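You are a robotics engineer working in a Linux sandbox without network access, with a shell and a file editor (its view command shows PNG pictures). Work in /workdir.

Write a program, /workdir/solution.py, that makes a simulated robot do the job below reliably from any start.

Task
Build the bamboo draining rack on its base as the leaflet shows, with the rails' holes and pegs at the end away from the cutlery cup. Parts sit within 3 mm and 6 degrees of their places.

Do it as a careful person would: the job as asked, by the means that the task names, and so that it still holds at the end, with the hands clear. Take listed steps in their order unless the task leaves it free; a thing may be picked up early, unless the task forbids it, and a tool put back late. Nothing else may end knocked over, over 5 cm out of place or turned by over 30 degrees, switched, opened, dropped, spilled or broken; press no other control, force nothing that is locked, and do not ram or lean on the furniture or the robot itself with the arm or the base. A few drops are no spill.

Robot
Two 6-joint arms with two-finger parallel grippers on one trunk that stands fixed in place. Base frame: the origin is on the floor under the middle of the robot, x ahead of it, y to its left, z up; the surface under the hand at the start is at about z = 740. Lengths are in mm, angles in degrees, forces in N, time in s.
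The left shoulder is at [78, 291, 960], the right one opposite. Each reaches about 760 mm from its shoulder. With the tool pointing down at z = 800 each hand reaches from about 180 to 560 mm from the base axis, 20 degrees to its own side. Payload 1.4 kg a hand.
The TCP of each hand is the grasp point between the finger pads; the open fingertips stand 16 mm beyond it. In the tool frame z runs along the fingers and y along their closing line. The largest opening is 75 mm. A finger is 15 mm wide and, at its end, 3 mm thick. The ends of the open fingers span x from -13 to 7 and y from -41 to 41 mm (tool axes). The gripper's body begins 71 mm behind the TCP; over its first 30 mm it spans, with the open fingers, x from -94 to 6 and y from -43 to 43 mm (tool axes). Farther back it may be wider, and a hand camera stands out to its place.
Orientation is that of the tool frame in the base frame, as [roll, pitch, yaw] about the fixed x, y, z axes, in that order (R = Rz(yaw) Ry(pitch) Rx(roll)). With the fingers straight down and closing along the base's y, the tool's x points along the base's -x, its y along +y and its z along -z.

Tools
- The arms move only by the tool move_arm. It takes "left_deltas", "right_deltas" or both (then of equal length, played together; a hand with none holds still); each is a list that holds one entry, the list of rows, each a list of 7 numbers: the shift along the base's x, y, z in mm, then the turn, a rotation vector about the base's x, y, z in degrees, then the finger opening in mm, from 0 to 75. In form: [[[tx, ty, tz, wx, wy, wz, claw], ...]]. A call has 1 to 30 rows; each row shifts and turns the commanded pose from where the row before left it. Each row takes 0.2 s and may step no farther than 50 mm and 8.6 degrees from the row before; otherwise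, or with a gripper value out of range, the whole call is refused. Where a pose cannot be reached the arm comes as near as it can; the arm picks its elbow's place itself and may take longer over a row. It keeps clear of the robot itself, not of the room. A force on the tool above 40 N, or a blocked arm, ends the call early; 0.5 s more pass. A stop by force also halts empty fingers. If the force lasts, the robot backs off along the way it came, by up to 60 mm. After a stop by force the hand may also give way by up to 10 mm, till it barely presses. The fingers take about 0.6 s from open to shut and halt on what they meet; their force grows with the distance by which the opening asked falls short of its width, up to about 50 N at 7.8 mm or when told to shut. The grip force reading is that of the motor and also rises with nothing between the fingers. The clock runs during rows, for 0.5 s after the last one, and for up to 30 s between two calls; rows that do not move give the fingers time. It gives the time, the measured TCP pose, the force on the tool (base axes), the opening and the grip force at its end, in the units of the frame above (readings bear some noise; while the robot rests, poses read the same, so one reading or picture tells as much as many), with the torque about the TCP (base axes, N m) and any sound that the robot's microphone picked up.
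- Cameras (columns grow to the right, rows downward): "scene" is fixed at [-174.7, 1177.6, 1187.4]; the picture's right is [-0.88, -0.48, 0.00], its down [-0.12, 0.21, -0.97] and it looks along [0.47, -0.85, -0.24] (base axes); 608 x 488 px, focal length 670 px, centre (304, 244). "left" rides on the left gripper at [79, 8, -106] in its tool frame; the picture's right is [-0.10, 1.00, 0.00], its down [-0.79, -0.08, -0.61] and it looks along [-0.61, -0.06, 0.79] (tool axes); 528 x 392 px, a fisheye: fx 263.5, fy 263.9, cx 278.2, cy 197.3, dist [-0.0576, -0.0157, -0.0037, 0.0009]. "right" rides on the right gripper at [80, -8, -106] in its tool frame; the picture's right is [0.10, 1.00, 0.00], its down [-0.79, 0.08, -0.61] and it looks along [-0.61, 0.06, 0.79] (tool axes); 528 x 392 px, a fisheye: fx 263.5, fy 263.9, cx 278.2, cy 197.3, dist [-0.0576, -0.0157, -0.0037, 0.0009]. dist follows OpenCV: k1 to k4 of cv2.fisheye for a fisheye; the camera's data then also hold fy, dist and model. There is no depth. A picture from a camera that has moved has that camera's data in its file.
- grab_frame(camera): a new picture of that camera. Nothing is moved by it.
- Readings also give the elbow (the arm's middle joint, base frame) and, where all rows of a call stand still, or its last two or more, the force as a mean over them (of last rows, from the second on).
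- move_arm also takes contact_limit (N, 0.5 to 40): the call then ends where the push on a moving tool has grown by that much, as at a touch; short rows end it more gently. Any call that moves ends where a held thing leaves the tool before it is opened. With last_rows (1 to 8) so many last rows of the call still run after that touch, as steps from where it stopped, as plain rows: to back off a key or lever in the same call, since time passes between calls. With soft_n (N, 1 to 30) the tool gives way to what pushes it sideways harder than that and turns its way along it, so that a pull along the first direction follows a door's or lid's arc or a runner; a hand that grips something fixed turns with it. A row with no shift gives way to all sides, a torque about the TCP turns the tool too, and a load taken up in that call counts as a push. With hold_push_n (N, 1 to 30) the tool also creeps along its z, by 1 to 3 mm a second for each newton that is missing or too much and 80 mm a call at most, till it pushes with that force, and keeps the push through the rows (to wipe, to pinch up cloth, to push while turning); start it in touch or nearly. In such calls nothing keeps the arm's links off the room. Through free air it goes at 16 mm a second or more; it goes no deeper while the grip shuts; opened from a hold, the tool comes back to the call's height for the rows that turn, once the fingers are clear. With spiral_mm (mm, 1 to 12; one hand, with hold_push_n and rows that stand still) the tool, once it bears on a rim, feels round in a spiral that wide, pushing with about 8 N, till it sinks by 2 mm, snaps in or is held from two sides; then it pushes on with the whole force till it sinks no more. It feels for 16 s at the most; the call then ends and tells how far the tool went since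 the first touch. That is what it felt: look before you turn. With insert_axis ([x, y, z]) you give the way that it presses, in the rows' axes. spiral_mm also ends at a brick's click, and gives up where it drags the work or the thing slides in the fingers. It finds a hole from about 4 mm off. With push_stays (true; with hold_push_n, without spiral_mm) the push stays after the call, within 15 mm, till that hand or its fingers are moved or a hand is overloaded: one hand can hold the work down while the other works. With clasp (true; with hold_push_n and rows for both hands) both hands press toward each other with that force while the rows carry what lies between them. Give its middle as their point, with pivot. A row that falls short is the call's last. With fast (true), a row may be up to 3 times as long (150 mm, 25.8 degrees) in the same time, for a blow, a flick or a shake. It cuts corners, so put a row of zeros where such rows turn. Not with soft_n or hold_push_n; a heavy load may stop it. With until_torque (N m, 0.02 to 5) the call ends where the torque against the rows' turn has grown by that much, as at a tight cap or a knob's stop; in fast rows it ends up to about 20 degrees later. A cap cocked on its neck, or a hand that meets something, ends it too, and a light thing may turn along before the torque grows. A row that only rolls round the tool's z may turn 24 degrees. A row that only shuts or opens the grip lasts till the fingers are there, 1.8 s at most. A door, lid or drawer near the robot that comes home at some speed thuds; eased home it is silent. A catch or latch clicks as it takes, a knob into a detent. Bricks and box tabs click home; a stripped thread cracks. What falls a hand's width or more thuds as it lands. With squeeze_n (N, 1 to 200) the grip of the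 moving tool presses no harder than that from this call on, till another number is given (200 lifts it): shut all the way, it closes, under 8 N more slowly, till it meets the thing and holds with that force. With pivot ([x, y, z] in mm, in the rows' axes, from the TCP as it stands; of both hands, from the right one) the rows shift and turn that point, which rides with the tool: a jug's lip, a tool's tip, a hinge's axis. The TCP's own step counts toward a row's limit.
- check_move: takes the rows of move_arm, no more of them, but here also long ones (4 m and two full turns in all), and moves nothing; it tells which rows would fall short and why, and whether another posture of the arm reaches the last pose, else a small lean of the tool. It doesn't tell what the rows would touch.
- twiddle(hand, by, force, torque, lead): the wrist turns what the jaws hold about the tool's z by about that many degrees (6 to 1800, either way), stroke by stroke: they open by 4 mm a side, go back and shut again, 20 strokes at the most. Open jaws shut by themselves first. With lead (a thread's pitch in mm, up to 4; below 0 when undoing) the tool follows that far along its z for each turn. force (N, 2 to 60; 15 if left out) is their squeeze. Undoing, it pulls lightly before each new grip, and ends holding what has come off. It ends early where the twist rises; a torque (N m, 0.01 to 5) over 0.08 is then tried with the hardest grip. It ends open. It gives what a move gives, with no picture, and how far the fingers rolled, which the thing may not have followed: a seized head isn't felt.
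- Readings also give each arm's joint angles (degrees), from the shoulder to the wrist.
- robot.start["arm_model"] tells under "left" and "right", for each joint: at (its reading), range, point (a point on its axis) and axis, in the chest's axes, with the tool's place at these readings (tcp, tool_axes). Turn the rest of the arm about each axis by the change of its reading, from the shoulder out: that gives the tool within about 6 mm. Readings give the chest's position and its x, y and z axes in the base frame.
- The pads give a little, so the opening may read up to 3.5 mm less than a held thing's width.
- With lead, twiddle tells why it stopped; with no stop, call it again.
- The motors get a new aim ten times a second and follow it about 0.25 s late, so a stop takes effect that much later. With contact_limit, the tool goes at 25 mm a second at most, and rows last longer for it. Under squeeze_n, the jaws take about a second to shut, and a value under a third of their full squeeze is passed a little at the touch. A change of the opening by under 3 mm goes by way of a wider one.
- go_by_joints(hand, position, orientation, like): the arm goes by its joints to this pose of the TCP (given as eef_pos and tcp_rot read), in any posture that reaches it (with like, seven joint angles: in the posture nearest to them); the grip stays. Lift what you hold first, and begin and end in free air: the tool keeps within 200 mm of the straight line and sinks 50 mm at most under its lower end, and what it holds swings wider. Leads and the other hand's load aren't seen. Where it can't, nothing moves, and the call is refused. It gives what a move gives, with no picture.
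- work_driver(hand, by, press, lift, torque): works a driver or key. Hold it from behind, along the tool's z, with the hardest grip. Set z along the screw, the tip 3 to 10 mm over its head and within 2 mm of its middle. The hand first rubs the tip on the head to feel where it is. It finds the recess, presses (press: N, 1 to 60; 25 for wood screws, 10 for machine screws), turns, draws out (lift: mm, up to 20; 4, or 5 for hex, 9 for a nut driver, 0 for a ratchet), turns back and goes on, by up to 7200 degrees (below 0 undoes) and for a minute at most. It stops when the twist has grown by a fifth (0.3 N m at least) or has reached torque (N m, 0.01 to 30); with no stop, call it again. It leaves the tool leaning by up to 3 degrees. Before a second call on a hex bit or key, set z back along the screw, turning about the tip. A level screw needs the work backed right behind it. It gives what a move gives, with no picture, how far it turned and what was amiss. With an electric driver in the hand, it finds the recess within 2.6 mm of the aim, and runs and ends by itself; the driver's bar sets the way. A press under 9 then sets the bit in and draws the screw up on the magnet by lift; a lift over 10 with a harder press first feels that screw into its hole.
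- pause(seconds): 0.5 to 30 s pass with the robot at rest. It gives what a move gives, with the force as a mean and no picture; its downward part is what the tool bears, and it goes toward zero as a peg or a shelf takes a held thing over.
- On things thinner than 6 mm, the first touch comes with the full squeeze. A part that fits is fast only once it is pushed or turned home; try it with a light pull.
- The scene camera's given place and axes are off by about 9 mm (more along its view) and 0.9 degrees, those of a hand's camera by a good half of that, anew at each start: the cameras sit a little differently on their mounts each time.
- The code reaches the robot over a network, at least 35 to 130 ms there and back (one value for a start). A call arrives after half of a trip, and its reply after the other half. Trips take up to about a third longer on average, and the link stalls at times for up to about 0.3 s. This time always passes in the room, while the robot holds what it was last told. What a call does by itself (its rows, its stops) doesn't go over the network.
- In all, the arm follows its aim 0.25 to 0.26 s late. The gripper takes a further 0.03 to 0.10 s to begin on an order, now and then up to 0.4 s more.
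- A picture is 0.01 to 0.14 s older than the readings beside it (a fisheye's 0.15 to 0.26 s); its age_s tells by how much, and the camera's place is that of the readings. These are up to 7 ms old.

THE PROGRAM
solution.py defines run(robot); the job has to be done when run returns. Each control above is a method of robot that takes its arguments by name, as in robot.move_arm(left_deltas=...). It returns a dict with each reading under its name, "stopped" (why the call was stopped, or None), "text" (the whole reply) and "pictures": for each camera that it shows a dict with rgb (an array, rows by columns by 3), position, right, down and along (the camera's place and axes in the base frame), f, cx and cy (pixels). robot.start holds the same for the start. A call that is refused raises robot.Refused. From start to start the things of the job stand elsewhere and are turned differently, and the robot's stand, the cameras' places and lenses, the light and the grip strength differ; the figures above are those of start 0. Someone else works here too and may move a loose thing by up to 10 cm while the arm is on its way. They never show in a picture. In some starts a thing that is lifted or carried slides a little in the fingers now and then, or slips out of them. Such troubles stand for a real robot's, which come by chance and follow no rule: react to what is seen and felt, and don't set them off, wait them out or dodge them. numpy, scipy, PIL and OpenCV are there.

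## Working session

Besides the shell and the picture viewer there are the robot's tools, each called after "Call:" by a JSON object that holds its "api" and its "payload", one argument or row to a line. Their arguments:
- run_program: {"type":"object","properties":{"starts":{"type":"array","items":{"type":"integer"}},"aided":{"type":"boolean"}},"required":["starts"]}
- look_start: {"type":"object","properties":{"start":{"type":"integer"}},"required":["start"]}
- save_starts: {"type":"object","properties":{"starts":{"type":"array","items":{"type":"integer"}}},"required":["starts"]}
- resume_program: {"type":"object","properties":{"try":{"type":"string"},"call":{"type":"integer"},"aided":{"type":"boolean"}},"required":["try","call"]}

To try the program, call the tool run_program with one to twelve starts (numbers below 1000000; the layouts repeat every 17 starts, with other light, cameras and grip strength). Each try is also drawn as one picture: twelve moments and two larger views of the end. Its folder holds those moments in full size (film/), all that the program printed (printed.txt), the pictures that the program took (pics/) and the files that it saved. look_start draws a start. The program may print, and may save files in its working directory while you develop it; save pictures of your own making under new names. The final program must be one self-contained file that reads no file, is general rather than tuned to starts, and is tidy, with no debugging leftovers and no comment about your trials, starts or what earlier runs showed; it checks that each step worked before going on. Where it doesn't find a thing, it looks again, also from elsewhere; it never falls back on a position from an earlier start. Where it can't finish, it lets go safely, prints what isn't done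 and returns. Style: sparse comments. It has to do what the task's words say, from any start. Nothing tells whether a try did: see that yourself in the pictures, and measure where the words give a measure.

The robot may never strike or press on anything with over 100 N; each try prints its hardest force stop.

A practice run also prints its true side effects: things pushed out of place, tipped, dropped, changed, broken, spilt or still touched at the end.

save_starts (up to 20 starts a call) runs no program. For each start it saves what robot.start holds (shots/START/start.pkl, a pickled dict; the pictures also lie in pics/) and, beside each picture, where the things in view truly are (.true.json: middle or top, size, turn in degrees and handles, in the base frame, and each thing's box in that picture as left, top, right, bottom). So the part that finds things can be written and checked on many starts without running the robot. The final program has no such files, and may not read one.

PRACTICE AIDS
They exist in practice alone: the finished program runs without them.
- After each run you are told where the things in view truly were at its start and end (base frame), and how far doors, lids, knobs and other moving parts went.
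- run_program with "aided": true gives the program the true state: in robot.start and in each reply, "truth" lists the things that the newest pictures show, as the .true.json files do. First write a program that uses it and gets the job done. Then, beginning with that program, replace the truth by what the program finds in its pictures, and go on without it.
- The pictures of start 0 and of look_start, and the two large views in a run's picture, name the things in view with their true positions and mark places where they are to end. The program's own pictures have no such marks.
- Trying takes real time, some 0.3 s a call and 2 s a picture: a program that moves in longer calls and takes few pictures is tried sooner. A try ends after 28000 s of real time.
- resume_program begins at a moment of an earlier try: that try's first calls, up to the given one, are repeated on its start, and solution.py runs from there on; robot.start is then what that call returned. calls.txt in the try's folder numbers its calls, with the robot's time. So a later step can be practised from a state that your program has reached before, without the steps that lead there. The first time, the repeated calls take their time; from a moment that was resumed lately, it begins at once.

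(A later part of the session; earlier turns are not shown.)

View /workdir/runs/029_start404/film.png

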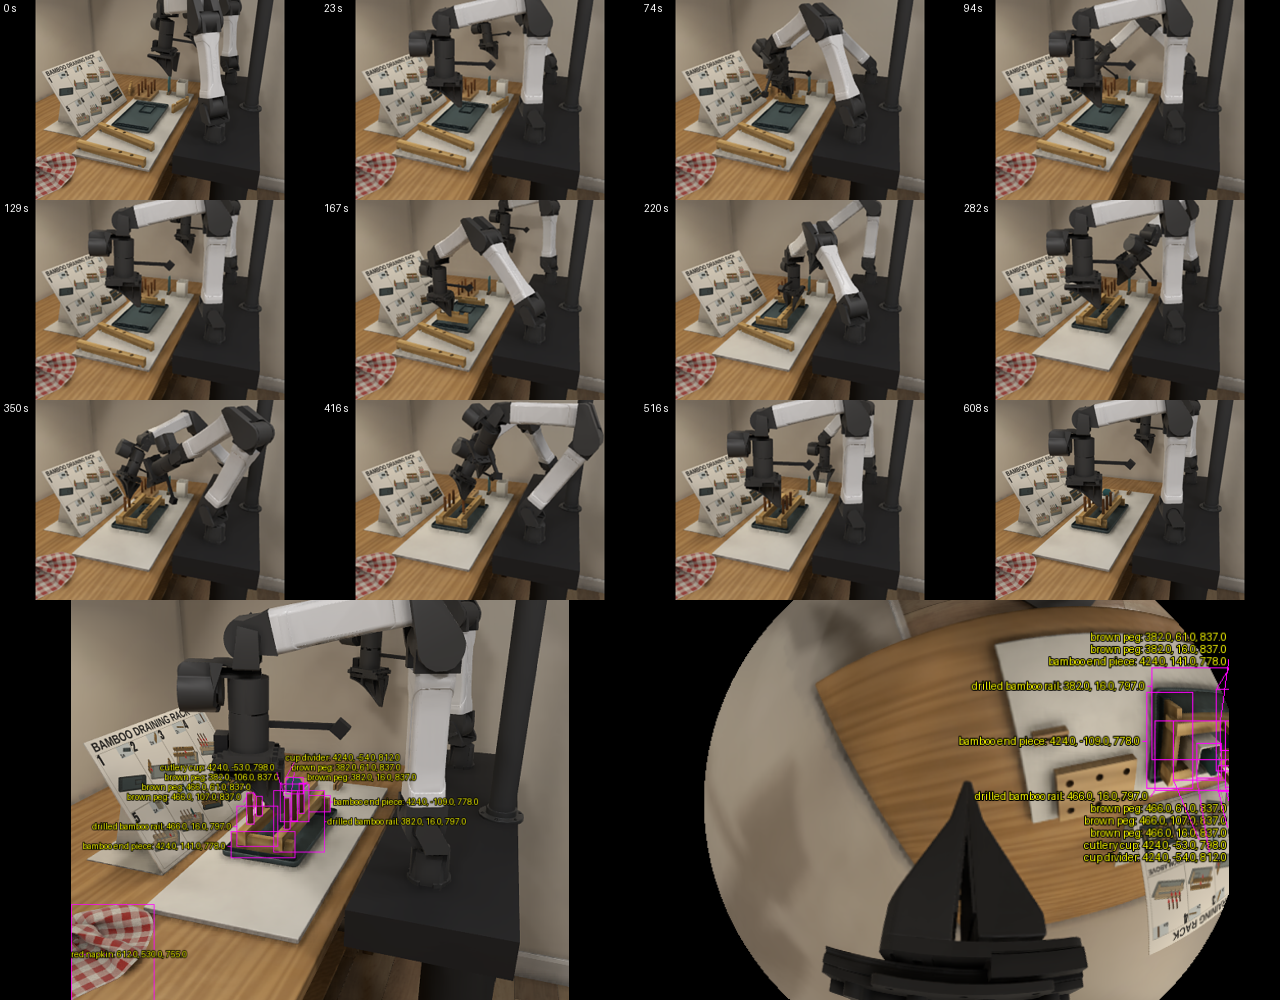

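```bash
cd /workdir && cp solution.py solution_final_029.py && sed -n 1,560p solution.py
```

```text
"""Builds the bamboo draining rack. Poses are 4 x 4 matrices in mm and degrees, in the parts board's frame:
its origin is on the floor under the place of the base, and the holders of the small parts lie toward -y."""
import itertools

import cv2
import numpy as np
from scipy import ndimage
from scipy.linalg import block_diag
from scipy.spatial import ConvexHull
from scipy.spatial.transform import Rotation

HANDS = ("left", "right")
SIDE = {"left": 1.0, "right": -1.0}
Q_MIN = np.array([-148.0, -88.0, 15.0, -88.0, 2.0, -118.0])
Q_MAX = np.array([173.0, 118.0, 175.0, 88.0, 178.0, 118.0])
STICTION = np.array([0.22, 0.92, 0.52, 0.53, 0.42, 0.42])
OPEN = 75.0
TABLE, BOARD, FLOOR = 740.0, 752.0, 756.0

# Tone of a face that looks up, its change on an upright face, and the spread.
PAINT = {
    "other": ((-0.7, 0.09, 0.1), (0, 0, 0), (1.0, 0.15, 0.2)),
    "table": ((-0.6, 0.24, 0.38), (-0.35, 0.02, 0.0), (0.4, 0.06, 0.11)),
    "board": ((-0.2, 0.01, 0.01), (-0.65, 0.08, 0.12), (0.35, 0.05, 0.07)),
    "base": ((-0.7, -0.13, -0.05), (-0.75, -0.04, 0), (0.4, 0.07, 0.06)),
    "shade": ((-1.1, -0.15, -0.05), (0, 0, 0), (0.45, 0.06, 0.06)),
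    "inside": ((-0.7, 0.03, 0.07), (0, 0, 0), (0.5, 0.05, 0.07)),
    "bamboo": ((-0.23, 0.17, 0.35), (-0.6, 0.05, 0.1), (0.3, 0.06, 0.11)),
    "hole": ((-1.6, 0.3, 0.55), (0, 0, 0), (0.6, 0.13, 0.3)),
    "block": ((-0.45, 0.18, 0.28), (-0.45, 0.02, 0.05), (0.3, 0.06, 0.1)),
    "peg": ((-0.8, 0.32, 0.32), (-0.5, 0.08, 0.17), (0.33, 0.08, 0.14)),
    "cup": ((-0.07, 0.01, 0.01), (-0.4, 0.04, 0.07), (0.35, 0.06, 0.09)),
    "divider": ((-0.7, -0.36, -0.04), (-0.3, 0, 0), (0.3, 0.16, 0.08)),
    "hand": ((-1.6, 0.03, 0.0), (0, 0, 0), (0.5, 0.08, 0.1)),
}
PAINTS = list(PAINT)
TONE, SHADE, SPREAD = (np.array([v[i] for v in PAINT.values()], np.float32) for i in range(3))
SHADOW = np.float32((0.5, -0.03, -0.06))
FIELD = 61.0
GAMMA, CLIPPED = 2.2, 253
CHROMA = 4.0
FAIR_FIT, GOOD_FIT = 0.36, 0.55


# ---------------------------------------------------------------- poses and kinematics

def rx(a):
    c, s = np.cos(np.radians(a)), np.sin(np.radians(a))
    return np.array([[1, 0, 0], [0, c, -s], [0, s, c]])


def ry(a):
    c, s = np.cos(np.radians(a)), np.sin(np.radians(a))
    return np.array([[c, 0, s], [0, 1, 0], [-s, 0, c]])


def rz(a):
    c, s = np.cos(np.radians(a)), np.sin(np.radians(a))
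    return np.array([[c, -s, 0], [s, c, 0], [0, 0, 1]])


def pose(p=(0, 0, 0), R=None):
    T = np.eye(4)
    T[:3, 3] = p
    if R is not None:
        T[:3, :3] = R
    return T


def inv(T):
    return pose(-T[:3, :3].T @ T[:3, 3], T[:3, :3].T)


def apply(T, P):
    return np.asarray(P, float) @ T[:3, :3].T + T[:3, 3]


def unit(v):
    v = np.asarray(v, float)
    return v / np.maximum(np.linalg.norm(v, axis=-1, keepdims=True), 1e-12)


def rotvec(R):
    return Rotation.from_matrix(R[:3, :3]).as_rotvec(degrees=True)


def rotmat(w):
    return cv2.Rodrigues(np.radians(np.asarray(w, float)))[0]


def shifted(T, d):
    return pose(T[:3, 3] + d, T[:3, :3])


def raised(T, dz):
    return shifted(T, np.array([0, 0, dz]))


def bearing(v):
    return np.degrees(np.arctan2(v[1], v[0]))


def chain(hand, q):
    """Tool pose, and a point and the axis of each joint."""
    s = SIDE[hand]
    p1 = np.array([60.0, 300.0 * s, 960.0])
    A = rz(-s * q[0])
    pitch = A[:, 1]
    p2 = p1 + 20.0 * A[:, 0]
    A = A @ ry(q[1])
    p3 = p2 + 264.0 * A[:, 2]
    A = A @ ry(q[2])
    p4 = p3 + A @ (-60.0, 0.0, 245.0)
    A = A @ ry(q[3])
    p5 = p4 + 74.0 * A[:, 2]
    side = -s * A[:, 0]
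    A = A @ rx(-s * (q[4] - 90.0)) @ rz(-s * q[5])
    T = pose(p5 + A @ (44.0, 0.0, 166.3), A)
    return T, np.array([p1, p2, p3, p4, p5, p5]), np.array([(0, 0, -s), pitch, pitch, pitch, side, -s * A[:, 2]])


def fk(hand, q):
    return chain(hand, q)[0]


def ik(hand, T):
    """Joint angles for a tool pose, whatever their limits; None if it is too far."""
    s = SIDE[hand]
    w = T[:3, 3] - T[:3, :3] @ (44.0, 0.0, 166.3) - (60.0, 300.0 * s, 960.0)
    turn = bearing(w)
    B = rz(-turn) @ T[:3, :3]
    phi = np.arctan2(B[0, 2], B[2, 2]) % (2 * np.pi)
    q5 = 90.0 + s * np.degrees(np.arcsin(np.clip(B[1, 2], -1, 1)))
    q6 = -s * np.degrees(np.arctan2(B[1, 0], B[1, 1]))
    r = np.hypot(w[0], w[1]) - 20.0 - 74.0 * np.sin(phi)
    z = w[2] - 74.0 * np.cos(phi)
    upper, fore = 264.0, np.hypot(60.0, 245.0)
    c = (r * r + z * z - upper ** 2 - fore ** 2) / (2 * upper * fore)
    if abs(c) > 1:
        return None
    bend = np.arccos(c)
    q2 = np.degrees(np.arctan2(r, z) - np.arctan2(fore * np.sin(bend), upper + fore * c))
    q3 = np.degrees(bend + np.arctan2(60.0, 245.0))
    return np.array([-s * turn, q2, q3, np.degrees(phi) - q2 - q3, q5, q6])


def slack(q):
    """Degrees left to the nearest joint limit."""
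    return -99.0 if q is None else float(min((q - Q_MIN).min(), (Q_MAX - q).min()))


def tool(p, yaw=0.0, tilt=0.0, roll=0.0):
    """Fingers down, camera looking along yaw; tilt swings the fingers away from the camera."""
    return pose(p, rz(yaw) @ rx(roll) @ ry(180.0 - tilt))


# ---------------------------------------------------------------- shapes

def box(x0, x1, y0, y1, z0, z1):
    return np.array([(x, y, z) for x in (x0, x1) for y in (y0, y1) for z in (z0, z1)], float)


def cylinder(x, y, r, z0, z1, n=20):
    a = np.arange(n) * 2 * np.pi / n
    r = r * 2 / (1 + np.cos(np.pi / n))
    return np.array([(x + r * np.cos(t), y + r * np.sin(t), z) for t in a for z in (z0, z1)])


def walls(x, y, a, b, section):
    """Four walls round an opening of half-sizes a and b; section lists (outward, z) corners."""
    t = max(o for o, _ in section)
    return [np.array([(x + e * (a + t), y + s * (b + o), z) if long else (x + s * (a + o), y + e * (b + t), z)
                      for e in (-1, 1) for o, z in section]) for s in (-1, 1) for long in (True, False)]


class Shape:
    """Convex solids, each with a paint, and sample points along their edges."""

    def __init__(self, solids, step=4.0, keep=None):
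        planes, self.first, paints, rows = [], [], [], []
        for paint, corners in solids:
            hull = ConvexHull(corners)
            eq = hull.equations
            own = eq[np.unique(eq.round(4), axis=0, return_index=True)[1]]
            self.first.append(len(planes))
            planes += list(own)
            paints.append(PAINTS.index(paint))
            for i, tri in enumerate(hull.simplices):
                for k, j in enumerate(hull.neighbors[i]):
                    if j > i and eq[i, :3] @ eq[j, :3] < 0.9999:
                        a, b = corners[np.delete(tri, k)]
                        length = np.linalg.norm(b - a)
                        n = max(1, int(round(length / step)), 3 * (length > 8))
                        rows += [[*(a + (b - a) * (m + 0.5) / n), *unit(b - a), *eq[i, :3], *eq[j, :3],
                                  length / n, len(paints) - 1] for m in range(n)]
        self.planes = np.array(planes, np.float32)
        self.paints = np.array(paints)
        self.owner = np.searchsorted(self.first, np.arange(len(planes)), "right") - 1
        corners = np.vstack([c for _, c in solids])
        self.lo, self.hi = corners.min(0), corners.max(0)
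        self.middle, self.half = (self.lo + self.hi) / 2, (self.hi - self.lo) / 2
        rows = np.array(rows)
        self.points, self.solid = rows[:, :3], rows[:, 13].astype(int)
        P, n1, n2 = rows[:, :3], rows[:, 6:9], rows[:, 9:12]
        ok = np.minimum(self.distance(P + 0.3 * n1 - 0.1 * n2), self.distance(P + 0.3 * n2 - 0.1 * n1)) > 0
        ok |= self.paints[self.solid] == PAINTS.index("hole")
        if keep:
            ok &= keep(P)
        self.edges = rows[ok]

    def distance(self, P):
        d = np.asarray(P, np.float32) @ self.planes[:, :3].T + self.planes[:, 3]
        return np.maximum.reduceat(d, self.first, axis=1).min(1)

    def nearest(self, P, enough):
        P = P[(np.abs(P - self.middle) < self.half + max(enough, 0)).all(1)]
        return min(enough, self.distance(P).min()) if len(P) else enough

    def cast(self, o, d):
        """For rays from o: which of them hit, how far, and the paint and normal there."""
        with np.errstate(divide="ignore", invalid="ignore"):
            a, b = (self.lo - o) / d, (self.hi - o) / d
            far = np.maximum(a, b).min(1)
            idx = np.flatnonzero((np.minimum(a, b).max(1) <= far) & (far > 0))
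            den = d[idx].astype(np.float32) @ self.planes[:, :3].T
            t = -(self.planes[:, :3] @ o + self.planes[:, 3]).astype(np.float32) / den
        entry = np.where(den < 0, t, -np.inf)
        if not len(idx):
            return idx, np.zeros(0), np.zeros(0, int), np.zeros((0, 3))
        t_in = np.maximum.reduceat(entry, self.first, axis=1)
        t_out = np.minimum.reduceat(np.where(den >= 0, t, np.inf), self.first, axis=1)
        t_in[~((t_in < t_out) & (t_in > 0))] = np.inf
        solid, depth = t_in.argmin(1), t_in.min(1)
        hit = np.isfinite(depth)
        face = np.where(self.owner == solid[hit, None], entry[hit], -np.inf).argmax(1)
        return idx[hit], depth[hit], self.paints[solid[hit]], self.planes[face, :3]


class Body:
    def __init__(self, kind, shape, T, doubt=None):
        self.kind, self.shape, self.T, self.doubt = kind, shape, T, doubt
        self.place, self.shown, self.refusals = None, 0.0, 0


def cast(bodies, origin, rays):
    """Depth, body number, paint and upward share of the normal where each ray ends."""
    n = len(rays)
    depth, who, paint, up = np.full(n, np.inf), np.full(n, -1), np.zeros(n, int), np.zeros(n)
    for k, body in enumerate(bodies):
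        R = body.T[:3, :3]
        idx, t, p, normal = body.shape.cast((origin - body.T[:3, 3]) @ R, rays @ R)
        m = t < depth[idx]
        idx = idx[m]
        depth[idx], who[idx], paint[idx], up[idx] = t[m], k, p[m], normal[m] @ R[2]
    return depth, who, paint, up


def gap(ours, theirs, enough):
    """The least distance between two groups of bodies, or enough if it is more."""
    if not theirs:
        return enough
    back = np.linalg.inv([b.T for b in theirs])
    middle, half = np.array([b.shape.middle for b in theirs]), np.array([b.shape.half for b in theirs])
    for a in ours:
        T = back @ a.T
        apart = (np.abs(T[:, :3, :3] @ a.shape.middle + T[:, :3, 3] - middle) - half
                 - np.abs(T[:, :3, :3]) @ a.shape.half).max(1)
        for k in np.flatnonzero(apart < enough):
            enough = theirs[k].shape.nearest(apply(T[k], a.shape.points), enough)
            enough = a.shape.nearest(apply(inv(T[k]), theirs[k].shape.points), enough)
    return enough


# ---------------------------------------------------------------- the kit and the hands

def chamfered(z):
    return [(0, FLOOR + 0.2), (2.7, FLOOR + 0.2), (2.7, z), (0.7, z - 1.9)]


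def tube(a, b, thick, z0, z1):
    return [box(*span, z0, z1) for s in (-1, 1)
            for span in ((-a, a, s * b, s * (b + thick)), (s * a, s * (a + thick), -b, b))]


def painted(paint, *solids):
    return [(paint, corners) for corners in solids]


SHAPES = {
    "end piece": Shape(painted("bamboo", box(-70, 70, -6, 6, -22.5, 10.5), *(
        box(a, b, -6, 6, 10.5, 22.5) for a, b in ((-70, -52.8), (-31.2, 31.2), (52.8, 70))))),
    "rail": Shape(painted("bamboo", box(-140, 140, -10, 10, -8, 16), *(
        box(a, b, -10, 10, -16, -8) for a, b in ((-140, -131.8), (-118.2, 118.2), (131.8, 140))))
        + painted("hole", *(cylinder(x, 0, 6.5, 10, 16.02) for x in (0, -45, -90))),
        keep=lambda P: (np.abs(P[:, 1]) > 9) | (P[:, 2] > 15.9) | (np.abs(P[:, 0]) > 110)),
    "peg": Shape(painted("peg", cylinder(0, 0, 6, -42.5, 42.5)), 6),
    "cup": Shape(painted("cup", box(-32.5, 32.5, -23.5, 23.5, -42.5, -41), *tube(32.5, 23.5, 2.3, -42, 42.5))
                 + painted("inside", box(-32, 32, -23, 23, -42, -40), *tube(32.4, 23.4, 0.05, -42, 42.4)),
                 keep=lambda P: (np.abs(P) < (30, 21, 41.5)).any(1)),
    "divider": Shape(painted("divider", np.array([(s * x, y, z) for s in (-1, 1) for y in (-1.5, 1.5)
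                                                  for x, z in ((22.5, -52.5), (22.5, 39.5), (12, 52.5))]))),
}
FIXTURES = {
    "base": Shape(painted("base", box(-77.5, 77.5, -108, 108, BOARD, FLOOR - 0.2),
                          *walls(0, 0, 84.7, 147.2, [(-1, BOARD + 2), (2.7, BOARD + 3),
                                                     (2.7, FLOOR + 10.3), (-1, FLOOR)]),
                          *walls(0, 125, 71.1, 7.1, chamfered(FLOOR + 12.5)),
                          *walls(0, -125, 71.1, 7.1, chamfered(FLOOR + 12.5)),
                          *walls(0, -68, 27, 36, chamfered(FLOOR + 10.5)))
                  + painted("shade", box(-84.7, 84.7, -147.2, 147.2, BOARD, FLOOR - 0.3)),
                  6, lambda P: (np.abs(P[:, 0]) < 76) | (np.abs(P[:, 1]) < 138)),
    "board": Shape(painted("board", box(-170, 130, -370, 370, TABLE, BOARD)), 8),
    "block": Shape(painted("block", box(25.5, 120.5, -325.3, -185.3, BOARD, BOARD + 18)), 5),
    "cheeks": Shape(painted("block", *(box(x, x + 5.6, -350, -300, BOARD, BOARD + 18) for x in (-42.8, -32.8))), 5),
    "table": Shape(painted("table", box(-209, 600, -625, 625, TABLE - 30, TABLE)),
                   15, lambda P: (P[:, 2] > TABLE - 1) & (P[:, 0] < 150)),
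    "leaflet": Shape(painted("other", np.array([(x + lean, y, z) for lean, z in ((0, TABLE), (140, TABLE + 270))
                                                for x in (150, 300) for y in (-280, 300)])), 20),
}
LEAFLET = Shape(painted("board", np.array([(x, y, TABLE + z) for x, z in ((-96, 0), (38, 265), (96, 0))
                                           for y in (-210, 210)])), 12, lambda P: P[:, 0] < 39)
HOLDERS = {
    "peg": [pose((x, y, BOARD + 42.5)) for x in (45, 100) for y in (-205, -255, -305)],
    "divider": [pose((-35, -325, BOARD + 52.5), rz(90))],
}


def finger(s):
    def section(z, thick):
        a = 16 - z
        return [(x, s * y, z) for x in (6.14 + 0.0126 * a, -6.1 - 0.884 * a) for y in (0.047 * a, thick)]
    knee = section(-11.3, 7.5)
    return Shape(painted("hand", np.array(section(15.5, 3.05) + knee),
                         np.array(knee + section(-50.8, 23.2) + section(-62.1, 23.5)),
                         box(-94, -50, s * 3, s * 23, -62, -52)),
                 3, lambda P: (P[:, 2] > -38) | (P[:, 0] > 0) & (np.abs(P[:, 1]) > 20))


FINGERS = {s: finger(s) for s in (-1, 1)}
PALM = Shape(painted("hand", box(-94, 7, -48, 48, -101, -69), box(-94, -5, -48, 48, -69, -60),
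                     cylinder(-44, 0, 33, -200, -101, 8)), 8)
CAMERA = Shape(painted("hand", box(-14, 80, -14, 14, -126, -110), np.array(
    [(88 + x, y, z - 118) for x, z in ((21, 0), (0, 21), (-21, 0), (0, -21)) for y in (-22, 22)])), 8)
LINKS = [Shape(painted("hand", corners), 20) for corners in (
    box(-42, 42, -45, 45, -40, 304), box(-65, 40, -38, 38, -40, 290), box(-72, 35, -38, 38, -35, 106))]
STAND = Shape(painted("hand", box(-160, 162, -435, 435, 800, 862), cylinder(-60, 0, 35, 860, 1500, 8),
                      *(cylinder(60, y, 55, 860, 1000, 8) for y in (-300, 300))), 20)


def gripper(T, width):
    return [Body("finger", FINGERS[s], T @ pose((0, s * width / 2, 0))) for s in (-1, 1)] + [
        Body("palm", PALM, T), Body("camera", CAMERA, T)]


# ---------------------------------------------------------------- pictures

def tones(rgb):
    """Log brightness, redness and yellowness."""
    v = np.log(np.maximum(rgb, 0) + np.float32(0.08 ** GAMMA)) / np.float32(GAMMA)
    r, g, b = v[..., 0], v[..., 1], v[..., 2]
    return np.stack([0.3 * r + 0.55 * g + 0.15 * b, r - g, g - b], -1)


def sample(image, u):
    flat = np.asarray(u, np.float32).reshape(-1, 2)
    padded = np.zeros((-(-len(flat) // 1024) * 1024 or 1024, 2), np.float32)
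    padded[:len(flat)] = flat
    out = cv2.remap(image, padded.reshape(-1, 1024, 2), None, cv2.INTER_LINEAR)
    return out.reshape(-1, *image.shape[2:])[:len(flat)].reshape(*np.shape(u)[:-1], *image.shape[2:])


class Lens:
    def __init__(self, pic):
        self.f = np.array([pic["f"], pic["fy"]])
        self.c = np.array([pic["cx"], pic["cy"]])
        self.k = np.array(pic["dist"], float)
        h, w = pic["rgb"].shape[:2]
        rays = self.rays(np.stack(np.meshgrid(np.arange(w), np.arange(h)), -1))
        self.inside, self.coarse = rays[..., 2] > np.cos(np.radians(FIELD)), rays[1::3, 1::3]

    def gain(self, t):
        k, t2 = self.k, t * t
        return 1 + t2 * (k[0] + t2 * (k[1] + t2 * (k[2] + t2 * k[3])))

    def project(self, X):
        r = np.hypot(X[..., 0], X[..., 1]) + 1e-9
        t = np.minimum(np.arctan2(r, X[..., 2]), 1.45)
        return X[..., :2] * (t * self.gain(t) / r)[..., None] * self.f + self.c

    def rays(self, u):
        m = (np.asarray(u, float) - self.c) / self.f
        d = np.linalg.norm(m, axis=-1) + 1e-9
        t = d
        for _ in range(20):
            t = np.minimum(d / self.gain(t), 1.45)
        return np.concatenate([m * (np.sin(t) / d)[..., None], np.cos(t)[..., None]], -1)


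class View:
    """One picture, and the pose T of its camera."""

    def __init__(self, rgb, lens, T, white):
        self.lens, self.T, self.doubt, self.fit = lens, T, None, 0.0
        self.rgb = cv2.GaussianBlur((rgb / white).astype(np.float32) ** GAMMA, (0, 0), 0.6)
        self.free, self.peak = lens.inside.astype(np.uint8), cv2.dilate(rgb.max(-1), None)

    def without(self, bodies):
        """The free part of the picture that these bodies don't cover."""
        free = self.free.copy()
        for body in bodies:
            X = apply(inv(self.T) @ body.T, body.shape.points)
            for k in np.unique(body.shape.solid[X[:, 2] > 0]):
                hull = cv2.convexHull(self.lens.project(X[(body.shape.solid == k) & (X[:, 2] > 0)]).astype(np.int32))
                cv2.fillConvexPoly(free, hull, 0)
                cv2.polylines(free, [hull], True, 0, 5)
        return free

    def depths(self, bodies):
        """Per pixel: how far the sight is free of these bodies."""
        rays = self.lens.coarse @ self.T[:3, :3].T
        depth = np.minimum(cast(bodies, self.T[:3, 3], rays.reshape(-1, 3))[0], 1200).astype(np.float32)
        return cv2.resize(cv2.erode(depth.reshape(rays.shape[:2]), None), self.free.shape[::-1])

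    def balance(self):
        """Scale the colours so that the board is white."""
        u = self.pixels(plane(-160, 120, -360, 360, BOARD, 8.0))
        colours = sample(self.rgb, u)[self.sees(u) & (sample(self.peak, u) < CLIPPED)]
        light, red, yellow = tones(colours).T
        colours = colours[(light > -0.6) & (np.abs(red) < 0.06) & (np.abs(yellow) < 0.12)]
        if len(colours) > 60:
            self.rgb /= np.median(colours[colours[:, 1] >= np.median(colours[:, 1])], 0)

    def pixels(self, P):
        return self.lens.project(apply(inv(self.T), P))

    def sees(self, u):
        return sample(self.free, u) > 0

    def outline(self, wanted, bodies):
        """The edge samples of the wanted bodies that should show, with the tones on both sides."""
        eye, parts = self.T[:3, 3], []
        for body in wanted:
            e, R = body.shape.edges, body.T[:3, :3]
            to_eye = (eye - body.T[:3, 3]) @ R - e[:, :3]
            f1, f2 = (to_eye * e[:, 6:9]).sum(1) > 0, (to_eye * e[:, 9:12]).sum(1) > 0
            crease = f1 & f2 & ((e[:, 6:9] * e[:, 9:12]).sum(1) < 0.88)
            m = ((f1 != f2) | crease) & self.sees(self.pixels(apply(body.T, e[:, :3])))
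            parts.append(np.c_[e[m, :3], apply(body.T, e[m, :3]), e[m, 3:6] @ R.T, e[m, 12], crease[m],
                               np.full(m.sum(), bodies.index(body)), (e[m, 6:9] + e[m, 9:12]) @ R.T])
        e = np.vstack(parts)
        ray = e[:, 3:6] - eye
        dist = np.linalg.norm(ray, axis=1)
        ray /= dist[:, None]
        across = np.cross(e[:, 6:9], ray)
        length = np.linalg.norm(across, axis=1) * e[:, 9] / dist * self.lens.f[0]
        across = unit(across)
        off = across * 1.6 / self.lens.f[0]
        hits = cast(bodies, eye, np.vstack([ray - off, ray + off, unit(e[:, 3:6] + 0.05 * e[:, 12:15] - eye)]))
        depth, who, paint, up = (a.reshape(3, -1)[:2] for a in hits)
        own = who == e[:, 11]
        ok = (hits[0].reshape(3, -1)[2] > dist - 1) & (own | (depth > 0.98 * dist)).all(0)
        ok &= np.where(e[:, 10] > 0, own.all(0), own.any(0))
        tone = TONE[paint] + SHADE[paint] * (1 - np.clip(1.55 * up, 0, 1))[..., None]
        ok &= (paint[0] != paint[1]) | (np.abs(tone[0, :, 0] - tone[1, :, 0]) > 0.12)
        ok &= length > 0.25
        return dict(local=e[ok, :3], P=e[ok, 3:6], across=across[ok] * dist[ok, None], body=e[ok, 11].astype(int),
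                    paint=paint[:, ok], tone=tone[:, ok], weight=np.minimum(length[ok] / 5.0, 1.0))

    def match(self, wanted, bodies, reach, strict=0.25):
        """Add to each edge sample the likely edges of the picture, up to reach pixels to either side."""
        m = self.outline(wanted, bodies)
        u = self.pixels(m["P"])
        ray = unit(m["P"] - self.T[:3, 3])
        along = unit(self.pixels(m["P"] + 1e-3 * np.cross(ray, m["across"])) - u)
        n = np.c_[-along[:, 1], along[:, 0]]
        n *= np.sign(((self.pixels(m["P"] + 1e-3 * m["across"]) - u) * n).sum(1))[:, None]
        step = 0.5 if reach < 7 else 1.0
        pad, one = int(2 / step), int(1 / step)
        s = np.arange(-int(reach / step) - pad, int(reach / step) + pad + 1) * step
        line = u[:, None] + s[:, None] * n[:, None]
        rgb = sum(sample(self.rgb, line + k * along[:, None]) for k in (-1.2, 0, 1.2)) / 3
        clear = self.sees(line)
        tone = tones(rgb)
        a, b = tone[:, :-2 * pad], tone[:, 2 * pad:]
        g = (rgb[:, 2 * one:] - rgb[:, :-2 * one])[:, pad - one - 1:len(s) - pad - one + 1]
        mean = unit(rgb[:, 2 * one:] + rgb[:, :-2 * one])[:, pad - one - 1:len(s) - pad - one + 1]
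        power = (g * g).sum(-1)
        slope = np.sqrt(power + CHROMA * np.maximum(power - (g * mean).sum(-1) ** 2, 0))
        left, mid, right = slope[:, :-2], slope[:, 1:-1], slope[:, 2:]
        spread = SPREAD[m["paint"]][:, :, None]
        da, db = a - m["tone"][0][:, None], b - m["tone"][1][:, None]
        unknown = (m["paint"] == 0).any(0)[:, None]
        misfit = np.where(unknown, 0, np.minimum(((da - db)[..., 0] / 0.4) ** 2, 2))
        for d, wide in zip((da, db), spread):
            shadow = np.minimum(d[..., :1], 0)
            misfit += (((d - shadow * SHADOW) / wide) ** 2).sum(-1)
        seen, expected = (a - b) * (1, 2.5, 1.5), ((m["tone"][0] - m["tone"][1]) * (1, 2.5, 1.5))[:, None]
        either = unknown | (np.linalg.norm(expected, axis=-1) < 0.2)
        contrast = np.maximum(np.linalg.norm(seen, axis=-1) * np.where(either, 1, 0.25),
                              (seen * unit(expected)).sum(-1))
        like = np.exp(-strict * misfit) * np.clip((contrast - 0.05) / 0.2, 0, 1)
        like *= (mid > left) & (mid >= right) & clear[:, :-2 * pad] & clear[:, 2 * pad:]
        like *= mid > 0.6 * ndimage.maximum_filter1d(mid, 2 * int(2.5 / step) + 1, axis=1)
        place = s[pad:-pad] + step * np.clip(0.5 * (right - left) / np.maximum(2 * mid - left - right, 1e-9), -1, 1)
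        best = np.argsort(-like, axis=1)[:, :3]
        m.update(view=self, bodies=bodies, n=n, like=np.take_along_axis(like, best, 1),
                 at=np.take_along_axis(place, best, 1) + (u * n).sum(1)[:, None])
        return m


def pull(m, sigma):
    """Per edge sample: its place, the pixels it has to move, the pixels it moves per mm, and the trust."""
    view = m["view"]
    P = np.empty_like(m["local"])
    for k in np.unique(m["body"]):
        P[m["body"] == k] = apply(m["bodies"][k].T, m["local"][m["body"] == k])
    u = (view.pixels(P + np.vstack([np.zeros(3), 0.05 * np.eye(3)])[:, None]) * m["n"]).sum(-1)
    gap = m["at"] - u[0][:, None]
    w = m["like"] * np.exp(-0.5 * (gap / sigma) ** 2)
    total = w.sum(1)
    return P, (w * gap).sum(1) / (total + 1e-12), (u[1:] - u[0]).T / 0.05, total / (total + 0.08)


def nudged(T, d):
    return pose(T[:3, 3] + d[:3], rotmat(d[3:]) @ T[:3, :3])


def offset(T, T0):
    return np.r_[T[:3, 3] - T0[:3, 3], rotvec(T[:3, :3] @ T0[:3, :3].T)]


def lever(P, centre, slope):
    return np.c_[slope, np.radians(np.cross(P - centre, slope))]


def agreement(matches, body=None):
    """How much of the expected outline, of one body or of all, is found, and how much is expected."""
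    found, expected = 0.0, 1e-9
    for m in matches:
        weight = m["weight"] * (m["body"] == m["bodies"].index(body) if body else 1)
        found, expected = found + pull(m, 1.0)[3] @ weight, expected + weight.sum()
    return found, expected


def align(movers, views, wanted, bodies, reach, strict=0.25):
    """Move views and bodies, each within its doubt, till the wanted outlines lie on the pictures' edges."""
    starts, stiffness = [mover.T for mover in movers], np.linalg.inv(block_diag(*(mover.doubt for mover in movers)))
    while True:
        matches = [view.match(wanted, bodies, reach, strict) for view in views]
        for sigma in np.maximum(reach * np.array([0.45, 0.33, 0.25]), 1.0):
            H, b = stiffness.copy(), -stiffness @ np.hstack([offset(mover.T, T) for mover, T in zip(movers, starts)])
            for m in matches:
                P, miss, slope, trust = pull(m, sigma)
                signs = [m["body"][:, None] == bodies.index(mover) if mover in bodies else -1 * (mover is m["view"])
                         for mover in movers]
                J = np.hstack([sign * lever(P, mover.T[:3, 3], slope) for mover, sign in zip(movers, signs)])
                w = 0.5 * trust * m["weight"] / sigma
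                H += J.T @ (J * w[:, None])
                b += J.T @ (w * miss)
            for mover, step in zip(movers, np.linalg.solve(H, b).reshape(-1, 6)):
```

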